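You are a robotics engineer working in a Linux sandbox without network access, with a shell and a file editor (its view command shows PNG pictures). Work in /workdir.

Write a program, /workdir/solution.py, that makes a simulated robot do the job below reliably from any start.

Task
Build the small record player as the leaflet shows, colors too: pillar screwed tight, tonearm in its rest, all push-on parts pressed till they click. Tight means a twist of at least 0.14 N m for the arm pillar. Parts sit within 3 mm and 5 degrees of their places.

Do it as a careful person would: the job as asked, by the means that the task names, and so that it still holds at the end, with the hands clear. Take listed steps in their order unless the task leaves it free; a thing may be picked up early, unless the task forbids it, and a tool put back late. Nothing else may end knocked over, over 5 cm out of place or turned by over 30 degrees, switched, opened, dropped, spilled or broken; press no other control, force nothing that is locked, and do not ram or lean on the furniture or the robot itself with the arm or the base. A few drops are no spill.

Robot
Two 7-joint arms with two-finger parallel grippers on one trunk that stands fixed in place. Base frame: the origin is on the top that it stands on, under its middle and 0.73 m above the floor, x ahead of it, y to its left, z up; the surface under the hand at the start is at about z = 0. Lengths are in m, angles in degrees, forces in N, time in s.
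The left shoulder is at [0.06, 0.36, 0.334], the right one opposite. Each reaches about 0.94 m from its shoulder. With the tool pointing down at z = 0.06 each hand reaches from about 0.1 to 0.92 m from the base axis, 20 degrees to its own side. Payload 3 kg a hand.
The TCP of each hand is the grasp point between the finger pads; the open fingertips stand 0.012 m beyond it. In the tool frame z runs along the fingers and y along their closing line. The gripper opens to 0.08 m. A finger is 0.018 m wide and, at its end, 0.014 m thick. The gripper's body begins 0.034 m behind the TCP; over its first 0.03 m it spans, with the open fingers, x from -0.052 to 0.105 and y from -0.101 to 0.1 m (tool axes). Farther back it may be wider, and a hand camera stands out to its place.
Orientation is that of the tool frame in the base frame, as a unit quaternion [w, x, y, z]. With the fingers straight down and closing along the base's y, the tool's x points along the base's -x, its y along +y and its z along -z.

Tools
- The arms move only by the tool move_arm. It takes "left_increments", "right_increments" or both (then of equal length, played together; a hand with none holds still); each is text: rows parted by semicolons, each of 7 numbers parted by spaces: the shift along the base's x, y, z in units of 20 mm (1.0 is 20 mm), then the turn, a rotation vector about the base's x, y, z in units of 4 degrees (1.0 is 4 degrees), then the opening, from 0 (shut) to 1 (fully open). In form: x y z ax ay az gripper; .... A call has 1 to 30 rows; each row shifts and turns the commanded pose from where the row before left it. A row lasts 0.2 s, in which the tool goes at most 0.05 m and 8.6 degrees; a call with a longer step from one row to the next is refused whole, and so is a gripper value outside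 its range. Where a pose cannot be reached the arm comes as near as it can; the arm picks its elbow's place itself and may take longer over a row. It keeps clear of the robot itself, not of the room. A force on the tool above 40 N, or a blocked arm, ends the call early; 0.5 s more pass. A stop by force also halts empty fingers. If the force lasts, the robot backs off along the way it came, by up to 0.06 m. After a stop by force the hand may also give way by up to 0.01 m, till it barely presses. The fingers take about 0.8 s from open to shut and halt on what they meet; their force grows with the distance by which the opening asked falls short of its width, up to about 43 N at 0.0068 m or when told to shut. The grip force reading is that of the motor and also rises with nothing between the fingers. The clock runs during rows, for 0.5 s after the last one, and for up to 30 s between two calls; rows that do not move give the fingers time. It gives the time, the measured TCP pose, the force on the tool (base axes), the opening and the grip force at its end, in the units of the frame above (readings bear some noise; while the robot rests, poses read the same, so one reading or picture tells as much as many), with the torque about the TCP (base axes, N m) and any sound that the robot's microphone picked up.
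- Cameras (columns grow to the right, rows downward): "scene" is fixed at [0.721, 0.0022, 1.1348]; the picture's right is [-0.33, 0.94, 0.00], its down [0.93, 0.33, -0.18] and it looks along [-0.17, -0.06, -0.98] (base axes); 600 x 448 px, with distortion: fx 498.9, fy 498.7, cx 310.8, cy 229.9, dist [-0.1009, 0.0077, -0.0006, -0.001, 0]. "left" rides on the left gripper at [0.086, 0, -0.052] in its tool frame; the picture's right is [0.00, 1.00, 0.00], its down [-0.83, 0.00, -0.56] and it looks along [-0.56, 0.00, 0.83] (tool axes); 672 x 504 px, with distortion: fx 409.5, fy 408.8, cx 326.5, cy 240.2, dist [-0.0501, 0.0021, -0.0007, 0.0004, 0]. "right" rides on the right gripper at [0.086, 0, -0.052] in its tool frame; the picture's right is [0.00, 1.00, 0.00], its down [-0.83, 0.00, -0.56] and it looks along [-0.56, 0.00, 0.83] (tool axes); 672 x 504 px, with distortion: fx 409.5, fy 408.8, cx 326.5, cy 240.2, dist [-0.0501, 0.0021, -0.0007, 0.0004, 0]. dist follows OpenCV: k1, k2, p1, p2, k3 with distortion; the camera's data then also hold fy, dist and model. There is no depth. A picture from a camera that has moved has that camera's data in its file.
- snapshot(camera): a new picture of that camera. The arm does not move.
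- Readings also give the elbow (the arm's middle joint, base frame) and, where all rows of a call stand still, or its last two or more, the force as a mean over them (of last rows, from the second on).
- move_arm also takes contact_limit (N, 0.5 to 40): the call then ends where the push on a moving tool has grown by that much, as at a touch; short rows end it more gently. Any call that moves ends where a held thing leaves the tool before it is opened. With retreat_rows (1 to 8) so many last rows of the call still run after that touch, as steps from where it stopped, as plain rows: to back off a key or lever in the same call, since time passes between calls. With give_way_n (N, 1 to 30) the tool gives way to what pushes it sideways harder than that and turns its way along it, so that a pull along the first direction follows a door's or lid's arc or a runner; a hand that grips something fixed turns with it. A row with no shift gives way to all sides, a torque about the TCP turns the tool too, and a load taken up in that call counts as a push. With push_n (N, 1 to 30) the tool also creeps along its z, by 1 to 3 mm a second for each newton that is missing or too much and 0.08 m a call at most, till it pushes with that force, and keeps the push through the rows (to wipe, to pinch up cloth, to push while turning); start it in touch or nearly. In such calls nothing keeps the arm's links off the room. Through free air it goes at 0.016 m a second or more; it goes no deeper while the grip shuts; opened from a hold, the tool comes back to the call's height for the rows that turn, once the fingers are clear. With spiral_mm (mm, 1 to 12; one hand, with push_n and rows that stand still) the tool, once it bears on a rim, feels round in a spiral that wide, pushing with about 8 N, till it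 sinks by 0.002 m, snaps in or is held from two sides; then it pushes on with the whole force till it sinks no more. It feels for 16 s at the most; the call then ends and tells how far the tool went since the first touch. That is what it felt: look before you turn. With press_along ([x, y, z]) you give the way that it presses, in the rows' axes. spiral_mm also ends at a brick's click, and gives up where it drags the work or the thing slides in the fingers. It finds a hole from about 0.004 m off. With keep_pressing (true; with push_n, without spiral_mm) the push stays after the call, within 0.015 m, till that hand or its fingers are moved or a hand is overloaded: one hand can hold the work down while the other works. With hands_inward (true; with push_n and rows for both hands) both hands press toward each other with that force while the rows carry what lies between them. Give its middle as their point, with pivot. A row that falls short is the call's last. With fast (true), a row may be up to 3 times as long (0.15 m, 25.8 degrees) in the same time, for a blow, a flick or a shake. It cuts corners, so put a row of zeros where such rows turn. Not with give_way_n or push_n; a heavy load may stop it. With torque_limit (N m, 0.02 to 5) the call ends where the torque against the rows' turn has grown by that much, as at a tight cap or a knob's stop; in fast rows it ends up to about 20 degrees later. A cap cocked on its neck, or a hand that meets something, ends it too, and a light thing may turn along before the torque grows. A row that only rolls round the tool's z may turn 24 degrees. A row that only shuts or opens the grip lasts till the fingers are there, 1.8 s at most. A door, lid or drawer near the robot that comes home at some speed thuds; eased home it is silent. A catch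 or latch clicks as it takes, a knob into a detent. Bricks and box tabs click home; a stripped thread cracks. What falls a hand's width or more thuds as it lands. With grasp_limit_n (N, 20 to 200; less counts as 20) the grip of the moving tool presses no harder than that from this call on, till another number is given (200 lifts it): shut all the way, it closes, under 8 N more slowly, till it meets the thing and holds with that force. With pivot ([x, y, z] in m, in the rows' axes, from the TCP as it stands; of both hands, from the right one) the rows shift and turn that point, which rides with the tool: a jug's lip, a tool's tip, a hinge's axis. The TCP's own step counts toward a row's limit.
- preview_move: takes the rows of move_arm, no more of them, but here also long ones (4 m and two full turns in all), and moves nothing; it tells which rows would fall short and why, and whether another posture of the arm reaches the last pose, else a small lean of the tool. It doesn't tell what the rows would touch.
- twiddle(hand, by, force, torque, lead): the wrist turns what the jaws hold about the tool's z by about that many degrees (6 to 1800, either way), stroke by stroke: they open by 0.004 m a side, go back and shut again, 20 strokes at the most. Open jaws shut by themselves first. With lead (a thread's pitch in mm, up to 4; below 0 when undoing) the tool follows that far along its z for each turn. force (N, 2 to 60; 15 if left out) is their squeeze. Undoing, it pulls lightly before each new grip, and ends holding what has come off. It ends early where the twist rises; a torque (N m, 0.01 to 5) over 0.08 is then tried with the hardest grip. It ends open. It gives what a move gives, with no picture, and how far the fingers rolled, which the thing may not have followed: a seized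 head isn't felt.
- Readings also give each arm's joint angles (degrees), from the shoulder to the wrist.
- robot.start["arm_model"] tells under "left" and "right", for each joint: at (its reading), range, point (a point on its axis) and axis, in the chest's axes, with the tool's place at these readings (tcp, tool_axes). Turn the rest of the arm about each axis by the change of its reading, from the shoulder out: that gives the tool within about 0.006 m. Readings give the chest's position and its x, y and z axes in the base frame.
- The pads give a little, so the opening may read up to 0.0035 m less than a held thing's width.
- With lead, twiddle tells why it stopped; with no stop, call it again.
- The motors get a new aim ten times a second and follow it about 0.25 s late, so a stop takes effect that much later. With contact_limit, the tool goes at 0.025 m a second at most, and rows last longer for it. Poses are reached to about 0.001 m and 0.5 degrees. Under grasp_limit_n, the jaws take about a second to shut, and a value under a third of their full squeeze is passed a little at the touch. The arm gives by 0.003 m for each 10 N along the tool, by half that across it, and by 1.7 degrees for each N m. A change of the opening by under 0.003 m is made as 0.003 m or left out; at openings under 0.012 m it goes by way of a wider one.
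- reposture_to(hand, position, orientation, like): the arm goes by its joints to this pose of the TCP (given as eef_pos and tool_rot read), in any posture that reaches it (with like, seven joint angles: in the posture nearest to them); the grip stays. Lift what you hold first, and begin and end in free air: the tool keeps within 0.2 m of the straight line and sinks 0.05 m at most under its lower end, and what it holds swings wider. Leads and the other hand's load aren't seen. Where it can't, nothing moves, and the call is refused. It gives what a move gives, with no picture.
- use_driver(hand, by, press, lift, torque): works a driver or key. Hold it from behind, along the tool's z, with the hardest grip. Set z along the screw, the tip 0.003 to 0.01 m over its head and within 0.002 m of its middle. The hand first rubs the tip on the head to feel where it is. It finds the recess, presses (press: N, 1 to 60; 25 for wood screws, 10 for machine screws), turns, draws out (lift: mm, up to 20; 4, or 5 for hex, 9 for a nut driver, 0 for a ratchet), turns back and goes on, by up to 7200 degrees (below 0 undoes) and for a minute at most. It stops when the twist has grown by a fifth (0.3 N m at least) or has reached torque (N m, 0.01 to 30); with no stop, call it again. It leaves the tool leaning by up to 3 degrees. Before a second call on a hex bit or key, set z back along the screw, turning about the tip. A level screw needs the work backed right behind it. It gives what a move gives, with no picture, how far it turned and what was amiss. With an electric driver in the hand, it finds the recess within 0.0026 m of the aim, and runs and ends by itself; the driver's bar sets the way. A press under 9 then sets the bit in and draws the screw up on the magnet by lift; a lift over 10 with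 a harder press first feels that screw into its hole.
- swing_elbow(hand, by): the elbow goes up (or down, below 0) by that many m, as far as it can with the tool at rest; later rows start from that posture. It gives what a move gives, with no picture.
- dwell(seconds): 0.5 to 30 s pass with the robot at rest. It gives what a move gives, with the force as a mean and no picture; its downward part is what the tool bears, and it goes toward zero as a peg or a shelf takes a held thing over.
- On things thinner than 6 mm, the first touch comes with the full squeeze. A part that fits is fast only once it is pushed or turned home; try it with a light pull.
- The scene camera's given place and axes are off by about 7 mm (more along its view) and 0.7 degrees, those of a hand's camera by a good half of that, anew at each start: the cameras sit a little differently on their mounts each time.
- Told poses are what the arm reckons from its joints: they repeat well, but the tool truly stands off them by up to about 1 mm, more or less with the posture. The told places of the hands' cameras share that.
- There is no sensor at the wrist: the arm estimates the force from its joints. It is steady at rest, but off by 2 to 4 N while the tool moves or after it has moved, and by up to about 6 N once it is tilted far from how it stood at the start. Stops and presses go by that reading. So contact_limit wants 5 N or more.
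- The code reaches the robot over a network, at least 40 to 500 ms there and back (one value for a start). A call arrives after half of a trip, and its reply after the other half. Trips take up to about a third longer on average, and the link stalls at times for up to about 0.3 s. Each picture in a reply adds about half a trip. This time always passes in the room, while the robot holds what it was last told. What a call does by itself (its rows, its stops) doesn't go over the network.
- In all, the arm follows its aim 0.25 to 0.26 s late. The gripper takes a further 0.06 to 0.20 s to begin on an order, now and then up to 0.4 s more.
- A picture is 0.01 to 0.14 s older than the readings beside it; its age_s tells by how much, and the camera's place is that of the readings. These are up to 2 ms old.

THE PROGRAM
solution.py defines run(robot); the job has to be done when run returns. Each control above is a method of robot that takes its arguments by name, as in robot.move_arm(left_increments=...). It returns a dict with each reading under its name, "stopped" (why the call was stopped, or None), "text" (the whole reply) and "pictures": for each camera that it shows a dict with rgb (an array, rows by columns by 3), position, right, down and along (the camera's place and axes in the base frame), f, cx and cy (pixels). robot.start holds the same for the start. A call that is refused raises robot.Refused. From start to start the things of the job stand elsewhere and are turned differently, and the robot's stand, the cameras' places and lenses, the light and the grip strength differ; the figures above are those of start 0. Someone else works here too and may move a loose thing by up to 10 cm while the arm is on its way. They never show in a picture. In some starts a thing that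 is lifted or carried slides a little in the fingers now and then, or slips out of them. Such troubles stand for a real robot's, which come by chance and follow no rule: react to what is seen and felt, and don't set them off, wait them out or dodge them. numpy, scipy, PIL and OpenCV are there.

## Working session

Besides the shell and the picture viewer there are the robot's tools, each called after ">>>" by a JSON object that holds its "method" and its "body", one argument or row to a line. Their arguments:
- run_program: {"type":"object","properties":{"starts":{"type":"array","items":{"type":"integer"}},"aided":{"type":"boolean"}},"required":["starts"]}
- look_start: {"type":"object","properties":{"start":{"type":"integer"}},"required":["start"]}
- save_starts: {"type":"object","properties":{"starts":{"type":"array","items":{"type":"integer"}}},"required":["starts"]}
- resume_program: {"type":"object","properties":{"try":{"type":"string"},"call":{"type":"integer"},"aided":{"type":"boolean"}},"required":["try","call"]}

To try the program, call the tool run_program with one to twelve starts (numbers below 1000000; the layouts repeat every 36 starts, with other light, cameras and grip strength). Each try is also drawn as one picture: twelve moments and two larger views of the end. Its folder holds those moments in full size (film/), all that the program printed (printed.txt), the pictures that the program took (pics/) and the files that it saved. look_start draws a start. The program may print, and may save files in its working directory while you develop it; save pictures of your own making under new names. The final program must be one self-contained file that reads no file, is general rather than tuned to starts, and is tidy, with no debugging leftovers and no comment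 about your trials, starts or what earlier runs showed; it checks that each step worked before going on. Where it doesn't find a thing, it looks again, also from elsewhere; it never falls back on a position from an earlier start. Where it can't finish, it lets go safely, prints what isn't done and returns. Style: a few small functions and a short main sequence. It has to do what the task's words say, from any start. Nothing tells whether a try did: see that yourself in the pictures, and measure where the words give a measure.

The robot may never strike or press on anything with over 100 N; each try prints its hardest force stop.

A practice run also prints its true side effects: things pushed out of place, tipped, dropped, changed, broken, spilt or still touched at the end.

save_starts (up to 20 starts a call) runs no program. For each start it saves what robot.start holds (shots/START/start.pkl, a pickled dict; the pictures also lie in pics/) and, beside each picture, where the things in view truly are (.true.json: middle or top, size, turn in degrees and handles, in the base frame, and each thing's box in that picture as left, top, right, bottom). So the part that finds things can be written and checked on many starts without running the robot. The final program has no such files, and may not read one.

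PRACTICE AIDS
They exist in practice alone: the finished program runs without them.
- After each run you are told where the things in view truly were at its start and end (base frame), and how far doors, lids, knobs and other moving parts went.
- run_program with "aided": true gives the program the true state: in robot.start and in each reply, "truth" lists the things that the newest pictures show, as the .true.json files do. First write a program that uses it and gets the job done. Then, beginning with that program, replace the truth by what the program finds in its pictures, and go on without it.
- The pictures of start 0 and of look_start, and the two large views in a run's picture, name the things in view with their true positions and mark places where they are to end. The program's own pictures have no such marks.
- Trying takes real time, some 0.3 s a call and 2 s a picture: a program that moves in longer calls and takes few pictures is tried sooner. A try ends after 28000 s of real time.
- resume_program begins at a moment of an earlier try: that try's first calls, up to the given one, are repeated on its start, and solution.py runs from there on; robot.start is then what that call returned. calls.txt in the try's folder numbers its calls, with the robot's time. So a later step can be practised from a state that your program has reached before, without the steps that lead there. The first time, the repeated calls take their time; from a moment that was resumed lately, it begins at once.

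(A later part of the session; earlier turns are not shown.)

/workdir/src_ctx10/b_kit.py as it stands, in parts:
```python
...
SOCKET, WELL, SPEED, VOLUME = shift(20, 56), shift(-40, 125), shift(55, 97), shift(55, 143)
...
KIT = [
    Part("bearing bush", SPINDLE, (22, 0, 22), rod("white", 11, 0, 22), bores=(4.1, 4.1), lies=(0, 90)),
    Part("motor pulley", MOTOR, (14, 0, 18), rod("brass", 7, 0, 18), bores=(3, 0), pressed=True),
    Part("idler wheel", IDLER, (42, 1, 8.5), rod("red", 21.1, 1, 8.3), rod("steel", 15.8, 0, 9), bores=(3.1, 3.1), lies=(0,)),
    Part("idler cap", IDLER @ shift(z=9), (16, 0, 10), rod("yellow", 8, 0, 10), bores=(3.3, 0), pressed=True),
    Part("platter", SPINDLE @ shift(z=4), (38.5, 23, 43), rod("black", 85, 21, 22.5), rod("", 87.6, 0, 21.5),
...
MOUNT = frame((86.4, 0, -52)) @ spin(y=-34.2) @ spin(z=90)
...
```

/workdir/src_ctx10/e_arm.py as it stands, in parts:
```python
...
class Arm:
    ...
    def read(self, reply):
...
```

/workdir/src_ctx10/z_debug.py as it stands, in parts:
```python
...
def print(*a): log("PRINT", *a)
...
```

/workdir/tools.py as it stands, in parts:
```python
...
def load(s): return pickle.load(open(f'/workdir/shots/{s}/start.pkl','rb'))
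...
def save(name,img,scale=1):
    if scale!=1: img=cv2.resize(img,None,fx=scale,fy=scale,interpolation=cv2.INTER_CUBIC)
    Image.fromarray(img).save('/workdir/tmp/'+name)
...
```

>>> {"method": "run_program", "body": {
  "starts": [323,324,325,326,327,328,329,330,331,332]
}}

```text
start 323: the program ran to its end; ended at 1967 s after 867 calls; force stops 0; side effects: none; picture: runs/033_start323/film.png
truly, at the start (base frame, m): idler wheel middle [0.592, -0.351, 0.014], turned -7.0 degrees; bearing bush middle [0.701, 0.062, 0.02], turned 36.0 degrees; player platter middle [0.439, -0.297, 0.031], turned 90.0 degrees; record weight middle [0.657, -0.02, 0.018], turned 12.0 degrees; kit tonearm middle [0.447, 0.222, 0.02], turned 90.0 degrees; counterweight middle [0.638, 0.324, 0.016], turned -142.0 degrees; speaker unit middle [0.474, 0.37, 0.022], turned 61.0 degrees; motor pulley middle [0.595, -0.411, 0.008], turned 139.0 degrees; idler cap middle [0.655, -0.16, 0.014], turned -44.0 degrees; arm pillar middle [0.507, 0.272, 0.023], turned 70.0 degrees; arm rest middle [0.555, 0.428, 0.008], turned -114.0 degrees; pivot cap middle [0.705, 0.128, 0.016], turned -177.0 degrees; speaker grille middle [0.382, 0.39, 0.018], turned -48.0 degrees; ribbed knob middle [0.607, 0.207, 0.019], turned -93.0 degrees; ribbed knob middle [0.582, 0.249, 0.019], turned -9.0 degrees; player plinth middle [0.516, 0.0, 0.058], turned 90.0 degrees
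truly, at the end (base frame, m): player platter middle [0.516, -0.072, 0.07], turned 93.0 degrees; record weight middle [0.516, -0.072, 0.101], turned 6.0 degrees; kit tonearm middle [0.504, 0.056, 0.085], turned 91.0 degrees; counterweight middle [0.429, 0.055, 0.088], turned -144.0 degrees; arm pillar middle [0.461, 0.056, 0.073], turned -9.0 degrees; arm rest middle [0.536, 0.056, 0.061], turned -88.0 degrees; pivot cap middle [0.461, 0.056, 0.098], turned 174.0 degrees; speaker grille middle [0.476, 0.125, 0.054], turned -67.0 degrees; ribbed knob middle [0.571, 0.097, 0.055], turned -101.0 degrees; ribbed knob middle [0.571, 0.143, 0.055], turned -12.0 degrees; address label middle [0.41, -0.51, 0.077], turned 90.0 degrees; red shorts middle [0.346, 0.579, 0.034], its own corners (two of the hem, then the upper outer ends) [[0.392, 0.569, 0.001], [0.383, 0.698, 0.001], [0.279, 0.697, 0.005], [0.253, 0.549, 0.002]], the middle of its top edge [0.326, 0.655, 0.001], 18% lying open; label feeder middle [0.384, -0.51, 0.04], turned 90.0 degrees; carton leaflet middle [0.191, -0.83, 0.135], turned 90.0 degrees; small brown carton right top flap middle [0.455, -0.71, 0.006], turned to -0.0 degrees (shut 90.0, open 0.0); small brown carton back top flap middle [0.451, -0.74, 0.013], turned to 0.0 degrees (shut 90.0, open 0.0)
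truly, parts that move: small brown carton right top flap turns from 90 (shut) to 0 (open) degrees: -0 at the start, -0 to -0 on the way, -0 at the end; small brown carton back top flap turns from 90 (shut) to 0 (open) degrees: 0 at the start, 0 to 0 on the way, 0 at the end
Trying again: the left arm did not get where it was sent: stopped (left hand): the held thing left the tool; the commanded pose is now the measured one

start 324: the program ran to its end; ended at 1835 s after 826 calls; force stops 0; side effects: none; picture: runs/033_start324/film.png
truly, at the start (base frame, m): idler wheel middle [0.608, -0.34, 0.014], turned 90.0 degrees; bearing bush middle [0.609, -0.425, 0.02], turned 50.0 degrees; player platter middle [0.389, -0.347, 0.031], turned 90.0 degrees; record weight middle [0.652, -0.255, 0.018], turned -91.0 degrees; kit tonearm middle [0.397, 0.172, 0.02], turned 90.0 degrees; counterweight middle [0.635, 0.34, 0.016], turned -65.0 degrees; speaker unit middle [0.416, 0.357, 0.02], turned -27.0 degrees; motor pulley middle [0.646, -0.398, 0.016], turned -144.0 degrees; arm pillar middle [0.613, 0.011, 0.023], turned 57.0 degrees; arm rest middle [0.489, 0.37, 0.008], turned 68.0 degrees; pivot cap middle [0.547, 0.237, 0.016], turned -33.0 degrees; speaker grille middle [0.576, 0.366, 0.015], turned -99.0 degrees; ribbed knob middle [0.591, 0.177, 0.019], turned 77.0 degrees; ribbed knob middle [0.356, 0.231, 0.019], turned 133.0 degrees; pate can middle [0.605, -0.515, 0.017], turned 90.0 degrees; player plinth middle [0.466, -0.05, 0.058], turned 90.0 degrees
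truly, at the end (base frame, m): player platter middle [0.466, -0.123, 0.07], turned 95.0 degrees; record weight middle [0.466, -0.122, 0.101], turned -87.0 degrees; kit tonearm middle [0.454, 0.006, 0.085], turned 90.0 degrees; counterweight middle [0.378, 0.005, 0.088], turned -68.0 degrees; arm pillar middle [0.411, 0.006, 0.073], turned 49.0 degrees; arm rest middle [0.486, 0.006, 0.061], turned -90.0 degrees; pivot cap middle [0.411, 0.006, 0.098], turned -35.0 degrees; speaker grille middle [0.426, 0.075, 0.054], turned -121.0 degrees; ribbed knob middle [0.521, 0.047, 0.055], turned 77.0 degrees; ribbed knob middle [0.521, 0.093, 0.055], turned 127.0 degrees; address label middle [0.36, -0.56, 0.077], turned 90.0 degrees; label feeder middle [0.334, -0.56, 0.04], turned 90.0 degrees; red shorts middle [0.296, 0.529, 0.034], its own corners (two of the hem, then the upper outer ends) [[0.342, 0.519, 0.001], [0.333, 0.648, 0.001], [0.229, 0.647, 0.005], [0.203, 0.499, 0.002]], the middle of its top edge [0.276, 0.605, 0.001], 18% lying open; treat box middle [0.502, -0.605, 0.018], turned 93.0 degrees; small brown carton right top flap middle [0.405, -0.76, 0.006], turned to -0.0 degrees (shut 90.0, open 0.0); small brown carton back top flap middle [0.401, -0.79, 0.013], turned to 0.0 degrees (shut 90.0, open 0.0)
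truly, parts that move: small brown carton right top flap turns from 90 (shut) to 0 (open) degrees: -0 at the start, -0 to -0 on the way, -0 at the end; small brown carton back top flap turns from 90 (shut) to 0 (open) degrees: 0 at the start, 0 to 0 on the way, 0 at the end
Trying again: the arm pillar is not where it was

start 325: the program ran to its end; ended at 1955 s after 1002 calls; force stops 0; side effects: none; picture: runs/033_start325/film.png
truly, at the start (base frame, m): idler wheel middle [0.526, -0.315, 0.014], turned 10.0 degrees; bearing bush middle [0.36, -0.149, 0.02], turned 79.0 degrees; player platter middle [0.354, -0.441, 0.029], turned -7.0 degrees; record weight middle [0.511, -0.419, 0.018], turned -92.0 degrees; kit tonearm middle [0.411, 0.159, 0.02], turned 100.0 degrees; counterweight middle [0.49, 0.241, 0.016], turned 90.0 degrees; speaker unit middle [0.619, 0.218, 0.022], turned 80.0 degrees; motor pulley middle [0.658, -0.512, 0.01], turned -82.0 degrees; idler cap middle [0.652, -0.064, 0.014], turned -21.0 degrees; arm pillar middle [0.385, -0.071, 0.023], turned 113.0 degrees; pivot cap middle [0.372, 0.057, 0.016], turned 44.0 degrees; speaker grille middle [0.494, 0.34, 0.009], turned 32.0 degrees; ribbed knob middle [0.589, 0.106, 0.019], turned 169.0 degrees; ribbed knob middle [0.677, 0.12, 0.019], turned 24.0 degrees; player plinth middle [0.516, -0.1, 0.058], turned 90.0 degrees; brown project board middle [0.531, -0.1, 0.012], turned 90.0 degrees
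truly, at the end (base frame, m): player platter middle [0.516, -0.172, 0.07], turned -27.0 degrees; record weight middle [0.516, -0.172, 0.101], turned -87.0 degrees; kit tonearm middle [0.503, -0.044, 0.085], turned 91.0 degrees; counterweight middle [0.428, -0.045, 0.088], turned 87.0 degrees; arm pillar middle [0.46, -0.045, 0.073], turned -174.0 degrees; arm rest middle [0.535, -0.044, 0.061], turned 90.0 degrees; pivot cap middle [0.46, -0.045, 0.098], turned 51.0 degrees; speaker grille middle [0.475, 0.025, 0.054], turned -154.0 degrees; ribbed knob middle [0.57, -0.003, 0.055], turned 163.0 degrees; ribbed knob middle [0.57, 0.043, 0.055], turned 20.0 degrees; address label middle [0.41, -0.61, 0.077], turned 90.0 degrees; label feeder middle [0.384, -0.61, 0.04], turned 90.0 degrees; red shorts middle [0.346, 0.479, 0.034], its own corners (two of the hem, then the upper outer ends) [[0.392, 0.469, 0.001], [0.383, 0.598, 0.001], [0.279, 0.597, 0.005], [0.253, 0.449, 0.002]], the middle of its top edge [0.326, 0.555, 0.001], 18% lying open; treat box middle [0.552, -0.655, 0.018], turned 93.0 degrees; toy fish middle [0.553, -0.565, 0.013], turned 175.0 degrees; small brown carton right top flap middle [0.455, -0.81, 0.006], turned to -0.0 degrees (shut 90.0, open 0.0)
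truly, parts that move: small brown carton right top flap turns from 90 (shut) to 0 (open) degrees: -0 at the start, -0 to -0 on the way, -0 at the end
Trying again: the idler cap is not where it was
Trying again: the right arm did not get where it was sent: stopped in row 5 (right hand): the held thing left the tool; the commanded pose is now the measured one
Trying again: the left arm did not get where it was sent: stopped (left hand): the held thing left the tool; the commanded pose is now the measured one

start 326: the program ran to its end; ended at 1614 s after 811 calls; force stops 0; side effects: none; picture: runs/033_start326/film.png
truly, at the start (base frame, m): idler wheel middle [0.676, -0.381, 0.014], turned 35.0 degrees; bearing bush middle [0.515, -0.237, 0.02], turned -4.0 degrees; player platter middle [0.383, -0.312, 0.031], turned -90.0 degrees; record weight middle [0.584, -0.344, 0.018], turned 33.0 degrees; kit tonearm middle [0.433, 0.24, 0.02], turned -70.0 degrees; counterweight middle [0.459, 0.378, 0.016], turned 162.0 degrees; speaker unit middle [0.384, 0.42, 0.021], turned 22.0 degrees; motor pulley middle [0.557, -0.253, 0.016], turned 9.0 degrees; idler cap middle [0.702, -0.222, 0.014], turned 106.0 degrees; arm pillar middle [0.669, -0.114, 0.023], turned -158.0 degrees; arm rest middle [0.428, 0.34, 0.017], turned -149.0 degrees; pivot cap middle [0.692, 0.27, 0.016], turned 76.0 degrees; speaker grille middle [0.567, 0.405, 0.017], turned 134.0 degrees; ribbed knob middle [0.647, 0.209, 0.019], turned 107.0 degrees; ribbed knob middle [0.695, 0.087, 0.019], turned 82.0 degrees; player plinth middle [0.516, 0.0, 0.058], turned 90.0 degrees
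truly, at the end (base frame, m): player platter middle [0.516, -0.072, 0.07], turned -77.0 degrees; record weight middle [0.516, -0.072, 0.101], turned 39.0 degrees; kit tonearm middle [0.504, 0.056, 0.085], turned 90.0 degrees; counterweight middle [0.429, 0.056, 0.088], turned 168.0 degrees; arm pillar middle [0.461, 0.056, 0.073], turned 56.0 degrees; arm rest middle [0.536, 0.056, 0.061], turned -91.0 degrees; pivot cap middle [0.461, 0.056, 0.098], turned 76.0 degrees; speaker grille middle [0.476, 0.125, 0.054], turned 146.0 degrees; ribbed knob middle [0.571, 0.097, 0.055], turned 132.0 degrees; ribbed knob middle [0.571, 0.143, 0.055], turned 110.0 degrees; address label middle [0.41, -0.51, 0.077], turned 90.0 degrees; red shorts middle [0.346, 0.579, 0.034], its own corners (two of the hem, then the upper outer ends) [[0.392, 0.569, 0.001], [0.383, 0.698, 0.001], [0.279, 0.697, 0.005], [0.253, 0.549, 0.002]], the middle of its top edge [0.326, 0.655, 0.001], 18% lying open; label feeder middle [0.384, -0.51, 0.04], turned 90.0 degrees; carton leaflet middle [0.191, -0.83, 0.135], turned 90.0 degrees; small brown carton back top flap middle [0.451, -0.74, 0.013], turned to 0.0 degrees (shut 90.0, open 0.0); treat box middle [0.552, -0.555, 0.018], turned 93.0 degrees
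truly, parts that move: small brown carton back top flap turns from 90 (shut) to 0 (open) degrees: 0 at the start, 0 to 0 on the way, 0 at the end
Trying again: the idler cap is not where it was

start 327: the program ran to its end; ended at 1449 s after 761 calls; force stops 0; side effects: none; picture: runs/033_start327/film.png
truly, at the start (base frame, m): idler wheel middle [0.699, -0.377, 0.014], turned -38.0 degrees; bearing bush middle [0.579, -0.263, 0.02], turned -168.0 degrees; player platter middle [0.439, -0.297, 0.031], turned 90.0 degrees; record weight middle [0.705, -0.159, 0.018], turned -90.0 degrees; kit tonearm middle [0.447, 0.222, 0.02], turned 90.0 degrees; counterweight middle [0.323, 0.38, 0.007], turned -109.0 degrees; speaker unit middle [0.503, 0.412, 0.018], turned 174.0 degrees; motor pulley middle [0.645, -0.188, 0.016], turned -65.0 degrees; idler cap middle [0.354, -0.15, 0.014], turned 25.0 degrees; arm pillar middle [0.655, 0.011, 0.023], turned 122.0 degrees; arm rest middle [0.33, 0.31, 0.009], turned 88.0 degrees; pivot cap middle [0.66, 0.223, 0.016], turned -64.0 degrees; speaker grille middle [0.527, 0.314, 0.018], turned -166.0 degrees; ribbed knob middle [0.565, 0.207, 0.019], turned -36.0 degrees; ribbed knob middle [0.332, 0.242, 0.01], turned -20.0 degrees; player plinth middle [0.516, 0.0, 0.058], turned 90.0 degrees
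truly, at the end (base frame, m): player platter middle [0.515, -0.071, 0.07], turned 92.0 degrees; record weight middle [0.516, -0.071, 0.101], turned -87.0 degrees; kit tonearm middle [0.504, 0.057, 0.085], turned 90.0 degrees; counterweight middle [0.43, 0.057, 0.088], turned -71.0 degrees; arm pillar middle [0.461, 0.056, 0.073], turned -1.0 degrees; arm rest middle [0.536, 0.056, 0.061], turned 90.0 degrees; pivot cap middle [0.461, 0.056, 0.098], turned -71.0 degrees; speaker grille middle [0.476, 0.125, 0.054], turned -133.0 degrees; ribbed knob middle [0.571, 0.097, 0.055], turned -34.0 degrees; ribbed knob middle [0.571, 0.143, 0.055], turned 11.0 degrees; address label middle [0.41, -0.51, 0.077], turned 90.0 degrees; red shorts middle [0.346, 0.579, 0.034], its own corners (two of the hem, then the upper outer ends) [[0.392, 0.569, 0.001], [0.383, 0.698, 0.001], [0.279, 0.697, 0.005], [0.253, 0.549, 0.002]], the middle of its top edge [0.326, 0.655, 0.001], 18% lying open; label feeder middle [0.384, -0.51, 0.04], turned 90.0 degrees; carton leaflet middle [0.191, -0.83, 0.135], turned 90.0 degrees; small brown carton back top flap middle [0.451, -0.74, 0.013], turned to 0.0 degrees (shut 90.0, open 0.0); treat box middle [0.552, -0.555, 0.018], turned 93.0 degrees
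truly, parts that move: small brown carton back top flap turns from 90 (shut) to 0 (open) degrees: 0 at the start, 0 to 0 on the way, 0 at the end
Trying again: the grille is not where it was

start 328: the program ran to its end; ended at 2090 s after 956 calls; force stops 0; side effects: none; picture: runs/033_start328/film.png
truly, at the start (base frame, m): idler wheel middle [0.673, -0.025, 0.014], turned 16.0 degrees; bearing bush middle [0.642, -0.159, 0.02], turned 8.0 degrees; player platter middle [0.452, -0.276, 0.031], turned 90.0 degrees; record weight middle [0.674, -0.382, 0.018], turned 155.0 degrees; kit tonearm middle [0.449, 0.249, 0.02], turned 91.0 degrees; counterweight middle [0.562, 0.435, 0.007], turned -119.0 degrees; speaker unit middle [0.445, 0.306, 0.022], turned -96.0 degrees; motor pulley middle [0.712, -0.282, 0.016], turned 132.0 degrees; idler cap middle [0.444, -0.411, 0.006], turned -18.0 degrees; arm pillar middle [0.704, 0.325, 0.022], turned -100.0 degrees; arm rest middle [0.355, 0.345, 0.017], turned 104.0 degrees; pivot cap middle [0.631, 0.257, 0.016], turned 44.0 degrees; speaker grille middle [0.491, 0.414, 0.015], turned 37.0 degrees; ribbed knob middle [0.649, 0.132, 0.019], turned 148.0 degrees; ribbed knob middle [0.714, 0.203, 0.019], turned 111.0 degrees; player plinth middle [0.516, 0.0, 0.058], turned 90.0 degrees
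truly, at the end (base frame, m): player platter middle [0.514, -0.07, 0.07], turned 91.0 degrees; record weight middle [0.514, -0.07, 0.101], turned 153.0 degrees; kit tonearm middle [0.502, 0.058, 0.085], turned 90.0 degrees; counterweight middle [0.428, 0.058, 0.088], turned -76.0 degrees; arm pillar middle [0.459, 0.058, 0.073], turned 23.0 degrees; arm rest middle [0.534, 0.058, 0.061], turned 90.0 degrees; pivot cap middle [0.459, 0.058, 0.098], turned 53.0 degrees; speaker grille middle [0.474, 0.127, 0.054], turned -5.0 degrees; ribbed knob middle [0.569, 0.099, 0.055], turned -143.0 degrees; ribbed knob middle [0.569, 0.145, 0.055], turned 108.0 degrees; address label middle [0.41, -0.51, 0.077], turned 90.0 degrees; red shorts middle [0.346, 0.579, 0.034], its own corners (two of the hem, then the upper outer ends) [[0.392, 0.569, 0.001], [0.383, 0.698, 0.001], [0.279, 0.697, 0.005], [0.253, 0.549, 0.002]], the middle of its top edge [0.326, 0.655, 0.001], 18% lying open; label feeder middle [0.384, -0.51, 0.04], turned 90.0 degrees; carton leaflet middle [0.191, -0.83, 0.135], turned 90.0 degrees; small brown carton back top flap middle [0.451, -0.74, 0.013], turned to 0.0 degrees (shut 90.0, open 0.0); treat box middle [0.552, -0.555, 0.018], turned 93.0 degrees
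truly, parts that move: small brown carton back top flap turns from 90 (shut) to 0 (open) degrees: 0 at the start, 0 to 0 on the way, 0 at the end
Trying again: the right arm did not get where it was sent: stopped in row 3 (right hand): the held thing left the tool; the commanded pose is now the measured one
Trying again: the left arm did not get where it was sent: stopped in row 3 (left hand): the held thing left the tool; the commanded pose is now the measured one
Trying again: the left arm did not get where it was sent: stopped (left hand): the held thing left the tool; the commanded pose is now the measured one
Trying again: the pivot cap is not where it was

start 329: the program ran to its end; ended at 1778 s after 860 calls; force stops 0; side effects: none; picture: runs/033_start329/film.png
truly, at the start (base frame, m): idler wheel middle [0.691, -0.451, 0.014], turned 131.0 degrees; bearing bush middle [0.757, -0.308, 0.02], turned -30.0 degrees; player platter middle [0.489, -0.397, 0.031], turned 90.0 degrees; record weight middle [0.632, -0.383, 0.018], turned -179.0 degrees; kit tonearm middle [0.487, 0.116, 0.02], turned -102.0 degrees; counterweight middle [0.747, 0.264, 0.016], turned 33.0 degrees; speaker unit middle [0.67, 0.319, 0.021], turned -168.0 degrees; motor pulley middle [0.702, -0.331, 0.016], turned 178.0 degrees; idler cap middle [0.626, -0.445, 0.014], turned 107.0 degrees; arm pillar middle [0.706, 0.023, 0.023], turned 152.0 degrees; arm rest middle [0.38, 0.287, 0.008], turned -35.0 degrees; pivot cap middle [0.728, 0.151, 0.016], turned 21.0 degrees; speaker grille middle [0.544, 0.248, 0.018], turned -144.0 degrees; ribbed knob middle [0.689, 0.114, 0.019], turned 42.0 degrees; ribbed knob middle [0.56, 0.171, 0.019], turned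 167.0 degrees; player plinth middle [0.566, -0.1, 0.058], turned 90.0 degrees
truly, at the end (base frame, m): player platter middle [0.566, -0.172, 0.07], turned 95.0 degrees; record weight middle [0.566, -0.172, 0.101], turned 178.0 degrees; kit tonearm middle [0.553, -0.044, 0.085], turned 91.0 degrees; counterweight middle [0.478, -0.045, 0.088], turned 34.0 degrees; arm pillar middle [0.511, -0.044, 0.073], turned -40.0 degrees; arm rest middle [0.586, -0.044, 0.061], turned 90.0 degrees; pivot cap middle [0.511, -0.044, 0.098], turned 15.0 degrees; speaker grille middle [0.526, 0.025, 0.054], turned -150.0 degrees; ribbed knob middle [0.621, -0.003, 0.055], turned 55.0 degrees; ribbed knob middle [0.621, 0.043, 0.055], turned 163.0 degrees; address label middle [0.46, -0.61, 0.077], turned 90.0 degrees; label feeder middle [0.434, -0.61, 0.04], turned 90.0 degrees; red shorts middle [0.396, 0.479, 0.034], its own corners (two of the hem, then the upper outer ends) [[0.442, 0.469, 0.001], [0.433, 0.598, 0.001], [0.329, 0.597, 0.005], [0.303, 0.449, 0.002]], the middle of its top edge [0.376, 0.555, 0.001], 18% lying open; carton leaflet middle [0.241, -0.93, 0.135], turned 90.0 degrees; small brown carton right top flap middle [0.505, -0.81, 0.006], turned to -0.0 degrees (shut 90.0, open 0.0); treat box middle [0.602, -0.655, 0.018], turned 93.0 degrees
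truly, parts that move: small brown carton right top flap turns from 90 (shut) to 0 (open) degrees: -0 at the start, -0 to -0 on the way, -0 at the end
Trying again: the bearing bush is not where it was

start 330: the program ran to its end; ended at 1477 s after 762 calls; force stops 0; side effects: none; picture: runs/033_start330/film.png
truly, at the start (base frame, m): idler wheel middle [0.719, -0.175, 0.014], turned -88.0 degrees; bearing bush middle [0.733, -0.091, 0.02], turned -150.0 degrees; player platter middle [0.459, -0.274, 0.031], turned 93.0 degrees; record weight middle [0.665, -0.306, 0.018], turned -117.0 degrees; kit tonearm middle [0.497, 0.272, 0.02], turned 90.0 degrees; counterweight middle [0.639, 0.443, 0.016], turned 14.0 degrees; speaker unit middle [0.575, 0.46, 0.019], turned 16.0 degrees; motor pulley middle [0.604, -0.168, 0.016], turned -119.0 degrees; idler cap middle [0.756, -0.05, 0.014], turned -41.0 degrees; arm pillar middle [0.717, 0.306, 0.023], turned 36.0 degrees; arm rest middle [0.652, 0.378, 0.017], turned -174.0 degrees; pivot cap middle [0.76, 0.434, 0.016], turned -157.0 degrees; speaker grille middle [0.37, 0.406, 0.014], turned -42.0 degrees; ribbed knob middle [0.611, 0.25, 0.019], turned 160.0 degrees; ribbed knob middle [0.763, 0.31, 0.019], turned -164.0 degrees; player plinth middle [0.566, 0.05, 0.058], turned 90.0 degrees
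truly, at the end (base frame, m): player platter middle [0.566, -0.022, 0.07], turned 96.0 degrees; record weight middle [0.566, -0.022, 0.101], turned -103.0 degrees; kit tonearm middle [0.553, 0.106, 0.085], turned 91.0 degrees; counterweight middle [0.478, 0.105, 0.088], turned 13.0 degrees; arm pillar middle [0.51, 0.106, 0.073], turned -119.0 degrees; arm rest middle [0.585, 0.106, 0.061], turned -90.0 degrees; pivot cap middle [0.51, 0.106, 0.098], turned -153.0 degrees; speaker grille middle [0.525, 0.175, 0.054], turned -40.0 degrees; ribbed knob middle [0.62, 0.147, 0.055], turned 146.0 degrees; ribbed knob middle [0.62, 0.193, 0.055], turned -158.0 degrees; carton leaflet middle [0.241, -0.78, 0.135], turned 90.0 degrees; red shorts middle [0.396, 0.629, 0.034], its own corners (two of the hem, then the upper outer ends) [[0.442, 0.619, 0.001], [0.433, 0.748, 0.001], [0.329, 0.747, 0.005], [0.303, 0.599, 0.002]], the middle of its top edge [0.376, 0.705, 0.001], 18% lying open; address label middle [0.46, -0.46, 0.077], turned 90.0 degrees; label feeder middle [0.434, -0.46, 0.04], turned 90.0 degrees; small brown carton back top flap middle [0.501, -0.69, 0.013], turned to 0.0 degrees (shut 90.0, open 0.0); small brown carton right top flap middle [0.505, -0.66, 0.006], turned to -0.0 degrees (shut 90.0, open 0.0)
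truly, parts that move: small brown carton back top flap turns from 90 (shut) to 0 (open) degrees: 0 at the start, 0 to 0 on the way, 0 at the end; small brown carton right top flap turns from 90 (shut) to 0 (open) degrees: -0 at the start, -0 to -0 on the way, -0 at the end

start 331: the program ran to its end; ended at 1503 s after 760 calls; force stops 1, the hardest at 46 N; side effects: none; picture: runs/033_start331/film.png
truly, at the start (base frame, m): idler wheel middle [0.658, -0.29, 0.014], turned 90.0 degrees; bearing bush middle [0.366, -0.056, 0.02], turned 37.0 degrees; player platter middle [0.439, -0.297, 0.031], turned 90.0 degrees; record weight middle [0.646, -0.385, 0.018], turned -9.0 degrees; kit tonearm middle [0.447, 0.222, 0.02], turned 90.0 degrees; counterweight middle [0.694, 0.307, 0.016], turned -8.0 degrees; speaker unit middle [0.549, 0.48, 0.013], turned -176.0 degrees; motor pulley middle [0.567, -0.36, 0.016], turned -155.0 degrees; idler cap middle [0.652, -0.124, 0.014], turned -165.0 degrees; arm pillar middle [0.685, 0.115, 0.023], turned 162.0 degrees; arm rest middle [0.416, 0.398, 0.017], turned 147.0 degrees; pivot cap middle [0.666, 0.186, 0.016], turned 137.0 degrees; speaker grille middle [0.696, 0.383, 0.018], turned -179.0 degrees; ribbed knob middle [0.645, 0.084, 0.019], turned -115.0 degrees; ribbed knob middle [0.603, 0.261, 0.019], turned 175.0 degrees; player plinth middle [0.516, 0.0, 0.058], turned 90.0 degrees
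truly, at the end (base frame, m): player platter middle [0.515, -0.072, 0.07], turned 92.0 degrees; record weight middle [0.516, -0.072, 0.101], turned -14.0 degrees; kit tonearm middle [0.503, 0.056, 0.085], turned 90.0 degrees; counterweight middle [0.428, 0.056, 0.088], turned -40.0 degrees; arm pillar middle [0.46, 0.056, 0.073], turned 47.0 degrees; arm rest middle [0.535, 0.056, 0.061], turned -90.0 degrees; pivot cap middle [0.46, 0.056, 0.098], turned 135.0 degrees; speaker grille middle [0.475, 0.125, 0.054], turned -177.0 degrees; ribbed knob middle [0.57, 0.097, 0.055], turned -40.0 degrees; ribbed knob middle [0.57, 0.143, 0.055], turned 179.0 degrees; address label middle [0.41, -0.51, 0.077], turned 90.0 degrees; red shorts middle [0.346, 0.579, 0.034], its own corners (two of the hem, then the upper outer ends) [[0.392, 0.569, 0.001], [0.383, 0.698, 0.001], [0.279, 0.697, 0.005], [0.253, 0.549, 0.002]], the middle of its top edge [0.326, 0.655, 0.001], 18% lying open; label feeder middle [0.384, -0.51, 0.04], turned 90.0 degrees; carton leaflet middle [0.191, -0.83, 0.135], turned 90.0 degrees; small brown carton back top flap middle [0.451, -0.74, 0.013], turned to 0.0 degrees (shut 90.0, open 0.0); treat box middle [0.552, -0.555, 0.018], turned 93.0 degrees
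truly, parts that move: small brown carton back top flap turns from 90 (shut) to 0 (open) degrees: 0 at the start, 0 to 0 on the way, 0 at the end

start 332: the program ran to its end; ended at 1646 s after 796 calls; force stops 0; side effects: none; picture: runs/033_start332/film.png
truly, at the start (base frame, m): idler wheel middle [0.576, -0.183, 0.014], turned -58.0 degrees; bearing bush middle [0.708, 0.019, 0.02], turned -48.0 degrees; player platter middle [0.385, -0.278, 0.031], turned 102.0 degrees; record weight middle [0.565, -0.273, 0.018], turned -92.0 degrees; kit tonearm middle [0.447, 0.272, 0.02], turned 90.0 degrees; counterweight middle [0.645, 0.429, 0.016], turned 133.0 degrees; speaker unit middle [0.64, 0.52, 0.013], turned -100.0 degrees; motor pulley middle [0.724, -0.18, 0.007], turned -2.0 degrees; idler cap middle [0.656, -0.078, 0.014], turned -18.0 degrees; arm pillar middle [0.676, 0.179, 0.023], turned 159.0 degrees; arm rest middle [0.367, 0.381, 0.017], turned -1.0 degrees; pivot cap middle [0.366, 0.333, 0.016], turned 173.0 degrees; speaker grille middle [0.481, 0.425, 0.018], turned -134.0 degrees; ribbed knob middle [0.632, 0.265, 0.019], turned 170.0 degrees; ribbed knob middle [0.645, 0.335, 0.019], turned -85.0 degrees; player plinth middle [0.516, 0.05, 0.058], turned 90.0 degrees
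truly, at the end (base frame, m): player platter middle [0.516, -0.022, 0.07], turned 107.0 degrees; record weight middle [0.516, -0.022, 0.101], turned -86.0 degrees; kit tonearm middle [0.504, 0.106, 0.085], turned 90.0 degrees; counterweight middle [0.428, 0.107, 0.088], turned 135.0 degrees; arm pillar middle [0.461, 0.106, 0.073], turned -38.0 degrees; arm rest middle [0.536, 0.106, 0.061], turned -90.0 degrees; pivot cap middle [0.461, 0.106, 0.098], turned -146.0 degrees; speaker grille middle [0.476, 0.175, 0.054], turned -136.0 degrees; ribbed knob middle [0.571, 0.147, 0.055], turned -179.0 degrees; ribbed knob middle [0.571, 0.193, 0.055], turned -92.0 degrees; red shorts middle [0.346, 0.629, 0.034], its own corners (two of the hem, then the upper outer ends) [[0.392, 0.619, 0.001], [0.383, 0.748, 0.001], [0.279, 0.747, 0.005], [0.253, 0.599, 0.002]], the middle of its top edge [0.326, 0.705, 0.001], 18% lying open; address label middle [0.41, -0.46, 0.077], turned 90.0 degrees; carton leaflet middle [0.191, -0.78, 0.135], turned 90.0 degrees; label feeder middle [0.384, -0.46, 0.04], turned 90.0 degrees; small brown carton back top flap middle [0.451, -0.69, 0.013], turned to 0.0 degrees (shut 90.0, open 0.0); small brown carton right top flap middle [0.455, -0.66, 0.006], turned to -0.0 degrees (shut 90.0, open 0.0)
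truly, parts that move: small brown carton back top flap turns from 90 (shut) to 0 (open) degrees: 0 at the start, 0 to 0 on the way, 0 at the end; small brown carton right top flap turns from 90 (shut) to 0 (open) degrees: -0 at the start, -0 to -0 on the way, -0 at the end
```

```bash
cd /workdir; export OMP_NUM_THREADS=1 OPENBLAS_NUM_THREADS=1
cat > t_urges.py <<'E'
from fp import *
import re
for d in sorted(glob.glob('runs/033_start*')+glob.glob('runs/025_start*')):
    T=[]
    for f in sorted(glob.glob(d+'/pics/*.json'),key=lambda f:int(os.path.basename(f).split('_')[0])):
        if 'scene' in f: continue
        p=json.load(open(f)); M=np.eye(4); M[:3,:3]=np.transpose([p[k] for k in('right','down','along')]); M[:3,3]=np.array(p['position'])*1000; T.append((M@inv(MOUNT))[:3,3])
    T=np.array(T); tours=[k for k in range(len(T)-2) if np.ptp(T[k:k+3,:2],axis=0).max()<3]
    c=T[-1,:2]-WELL[:2,3]
    out=[]
    for p in KIT:
        if p.pressed:
            top=45+p.seat[2,3]+p.shape.corners[:,2].max()+45
            near=(norm(T[:,:2]-c-p.seat[:2,3],axis=1)<5)&(np.minimum(abs(T[:,2]-top),abs(T[:,2]-top-40))<2.5)
            out.append('%s %d'%(p.name.split()[0][:5]+p.name.split()[-1][:3],near.sum()))
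    print(d[5:],'twiddles',open(d+'/calls.txt').read().count('twiddle'),' '.join(out))
E
python t_urges.py; rm -f tmp/*.png; python - <<'E'
from PIL import Image
im=Image.open('/workdir/runs/033_start328/film.png'); print(im.size); im.crop((0,600,1280,1000)).save('/workdir/tmp/a.png')
import glob,os
fs=sorted(glob.glob('/workdir/runs/033_start328/pics/*_left.png')+glob.glob('/workdir/runs/033_start328/pics/*_right.png'),key=lambda f:int(os.path.basename(f).split('_')[0]))[-4:]
o=Image.new('RGB',(1344,1008))
for k,f in enumerate(fs): o.paste(Image.open(f),(672*(k%2),504*(k//2)))
o.save('/workdir/tmp/b.png')
E
```

```text
025_start304 twiddles 0 motorpul 0 idlercap 0 armres 0 armpil 0 pivotcap 0 orangkno 0 whitekno 0 grillgri 0
025_start306 twiddles 1 motorpul 8 idlercap 8 armres 4 armpil 4 pivotcap 8 orangkno 4 whitekno 4 grillgri 8
025_start308 twiddles 1 motorpul 8 idlercap 8 armres 8 armpil 4 pivotcap 4 orangkno 4 whitekno 4 grillgri 8
025_start310 twiddles 2 motorpul 8 idlercap 8 armres 4 armpil 4 pivotcap 4 orangkno 8 whitekno 0 grillgri 4
025_start312 twiddles 2 motorpul 4 idlercap 8 armres 4 armpil 4 pivotcap 8 orangkno 8 whitekno 2 grillgri 8
025_start314 twiddles 2 motorpul 8 idlercap 4 armres 4 armpil 4 pivotcap 8 orangkno 4 whitekno 2 grillgri 8
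025_start316 twiddles 1 motorpul 4 idlercap 4 armres 4 armpil 4 pivotcap 8 orangkno 8 whitekno 4 grillgri 4
025_start318 twiddles 1 motorpul 8 idlercap 7 armres 8 armpil 4 pivotcap 7 orangkno 8 whitekno 4 grillgri 8
025_start320 twiddles 2 motorpul 4 idlercap 6 armres 8 armpil 4 pivotcap 4 orangkno 8 whitekno 0 grillgri 4
025_start322 twiddles 2 motorpul 4 idlercap 4 armres 4 armpil 4 pivotcap 4 orangkno 8 whitekno 0 grillgri 8
033_start323 twiddles 1 motorpul 8 idlercap 8 armres 8 armpil 4 pivotcap 8 orangkno 8 whitekno 4 grillgri 8
033_start324 twiddles 2 motorpul 8 idlercap 8 armres 8 armpil 4 pivotcap 4 orangkno 8 whitekno 0 grillgri 4
033_start325 twiddles 2 motorpul 4 idlercap 8 armres 8 armpil 4 pivotcap 8 orangkno 8 whitekno 0 grillgri 6
033_start326 twiddles 2 motorpul 8 idlercap 4 armres 8 armpil 4 pivotcap 4 orangkno 8 whitekno 4 grillgri 8
033_start327 twiddles 1 motorpul 8 idlercap 8 armres 4 armpil 4 pivotcap 4 orangkno 4 whitekno 2 grillgri 8
033_start328 twiddles 2 motorpul 4 idlercap 8 armres 4 armpil 4 pivotcap 16 orangkno 4 whitekno 2 grillgri 4
033_start329 twiddles 1 motorpul 8 idlercap 8 armres 8 armpil 4 pivotcap 8 orangkno 8 whitekno 0 grillgri 4
033_start330 twiddles 2 motorpul 8 idlercap 8 armres 8 armpil 4 pivotcap 8 orangkno 8 whitekno 2 grillgri 8
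033_start331 twiddles 1 motorpul 4 idlercap 8 armres 8 armpil 4 pivotcap 4 orangkno 8 whitekno 4 grillgri 8
033_start332 twiddles 2 motorpul 8 idlercap 4 armres 8 armpil 4 pivotcap 8 orangkno 8 whitekno 4 grillgri 4
(1280, 1000)
```

View /workdir/tmp/b.png

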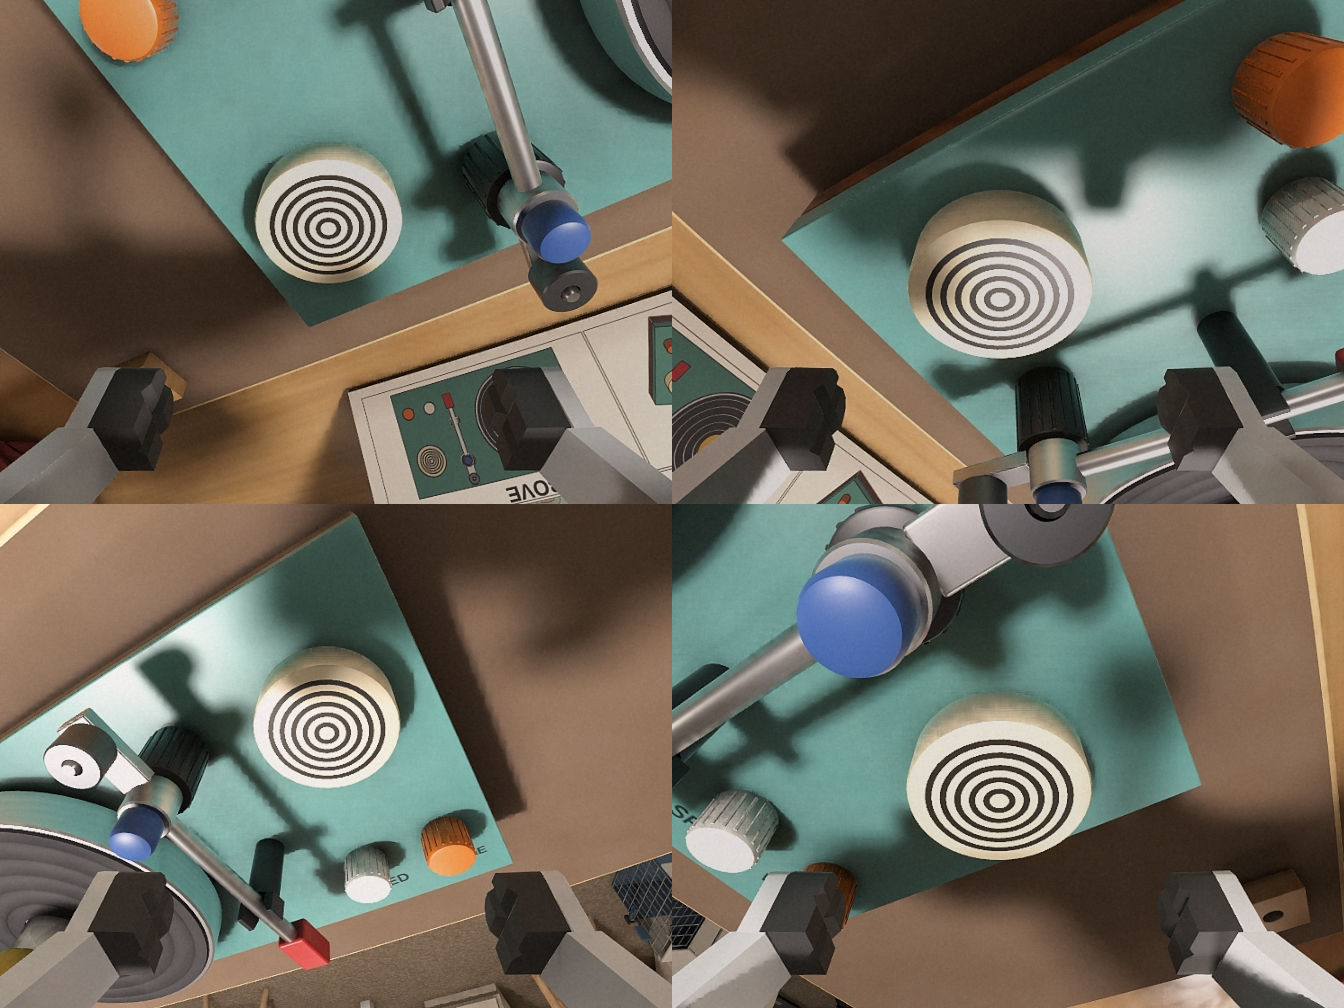

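```bash
cd /workdir && cmp solution.py final_v5.py && echo same && cat fp.py && ls | head -80 && ls -d */033* 033* 2>/dev/null
```

```text
same
"""replay of runs without the debug layer, from their pics folder"""
from rp import *
import json,os
class Fin:
    def __init__(s,name):
        s.dir=glob.glob('/workdir/runs/%s*'%name)[0]; s.start=int(s.dir.split('start')[-1])
        r=Rob(); r.start=load(s.start%36); b=s.b=Bench(r)
        s.files={int(os.path.basename(f).split('_')[0]):f for f in glob.glob(s.dir+'/pics/*.json') if 'scene' not in f and '/000_' not in f}
        s.numbers=sorted(s.files); f='/workdir/tmp/fin_%s.pkl'%name
        for p in KIT: p.pose,p.built,p.sought=None,False,[]
        if not os.path.exists(f):
            V=s.views(*s.numbers[:18]); b.overview=lambda *a:V[:2]; b.tours=lambda c:V[2:]; b.first_survey(); del b.overview,b.tours
            pickle.dump(([b.poses[k] for k in SH.values()],[(p.pose,p.fit) for p in KIT],b.clutter,[(a.lens.error,a.lens.cast) for a in b.arms]),open(f,'wb'))
        P,Q,b.clutter,L=pickle.load(open(f,'rb')); b.poses={k:dict(zip(SH.values(),P))[k] for k in (PLINTH,LEAFLET,BOARD,JIG)}
        for p,q in zip(KIT,Q): p.pose,p.fit=q
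        for a,l in zip(b.arms,L): a.lens.error,a.lens.cast=l
    def built(s,name):
        for p in KIT[:KIT.index(K[name])]: p.built,p.pose=True,s.b.poses[PLINTH]@p.seat
    def view(s,n,opening=80):
        f=s.files[n]; p=json.load(open(f)); p['rgb']=cv2.imread(f[:-4]+'png')[...,::-1].copy()
        v=View(p,s.b.arms['right' in os.path.basename(f)].lens,opening); v.number=n; return v
    def views(s,*ns): return [s.view(n) for n in ns]
    def where(s,lo=0,hi=9999):
        out=[]
        for n in s.numbers:
            if lo<=n<=hi:
                p=json.load(open(s.files[n])); T=np.eye(4); T[:3,:3]=np.transpose([p[k] for k in('right','down','along')]); T[:3,3]=np.array(p['position'])*1000; T=T@inv(MOUNT)
                out.append('%d%s(%d,%d,%d l%d)'%(n,os.path.basename(s.files[n]).split('_')[1][0],*T[:3,3],180-tilt_of(T)))
        return ' '.join(out)
cal1.py
dev.py
e1.py
ed.py
exp1.py
exp2.py
exphead.py
explib.py
final_v1.py
final_v2.py
final_v3.py
final_v4.py
final_v5.py
fp.py
lg
m1.py
meas.py
mk
pics
rp.py
runs
shots
sm
solution.py
src
src_ctx10
src_ctx5
src_ctx6
src_ctx7
src_ctx8
src_ctx9
st.py
start0
sv.py
t1.py
t2.py
t_a.py
t_cal.py
t_clut.py
t_col.py
t_cream.py
t_drop.py
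t_find.py
t_find2.py
t_hard.py
t_ik.py
t_ik2.py
t_jig.py
t_leaf.py
t_moved.py
t_or.py
t_p2.py
t_peak.py
t_plan.py
t_prof.py
t_q3.py
t_rest.py
t_show.py
t_sprof.py
t_urges.py
tmp
tools.py
x_drag.py
x_dropper.py
x_probe.py
x_urge.py
runs/033_start323
runs/033_start324
runs/033_start325
runs/033_start326
runs/033_start327
runs/033_start328
runs/033_start329
runs/033_start330
runs/033_start331
runs/033_start332
```

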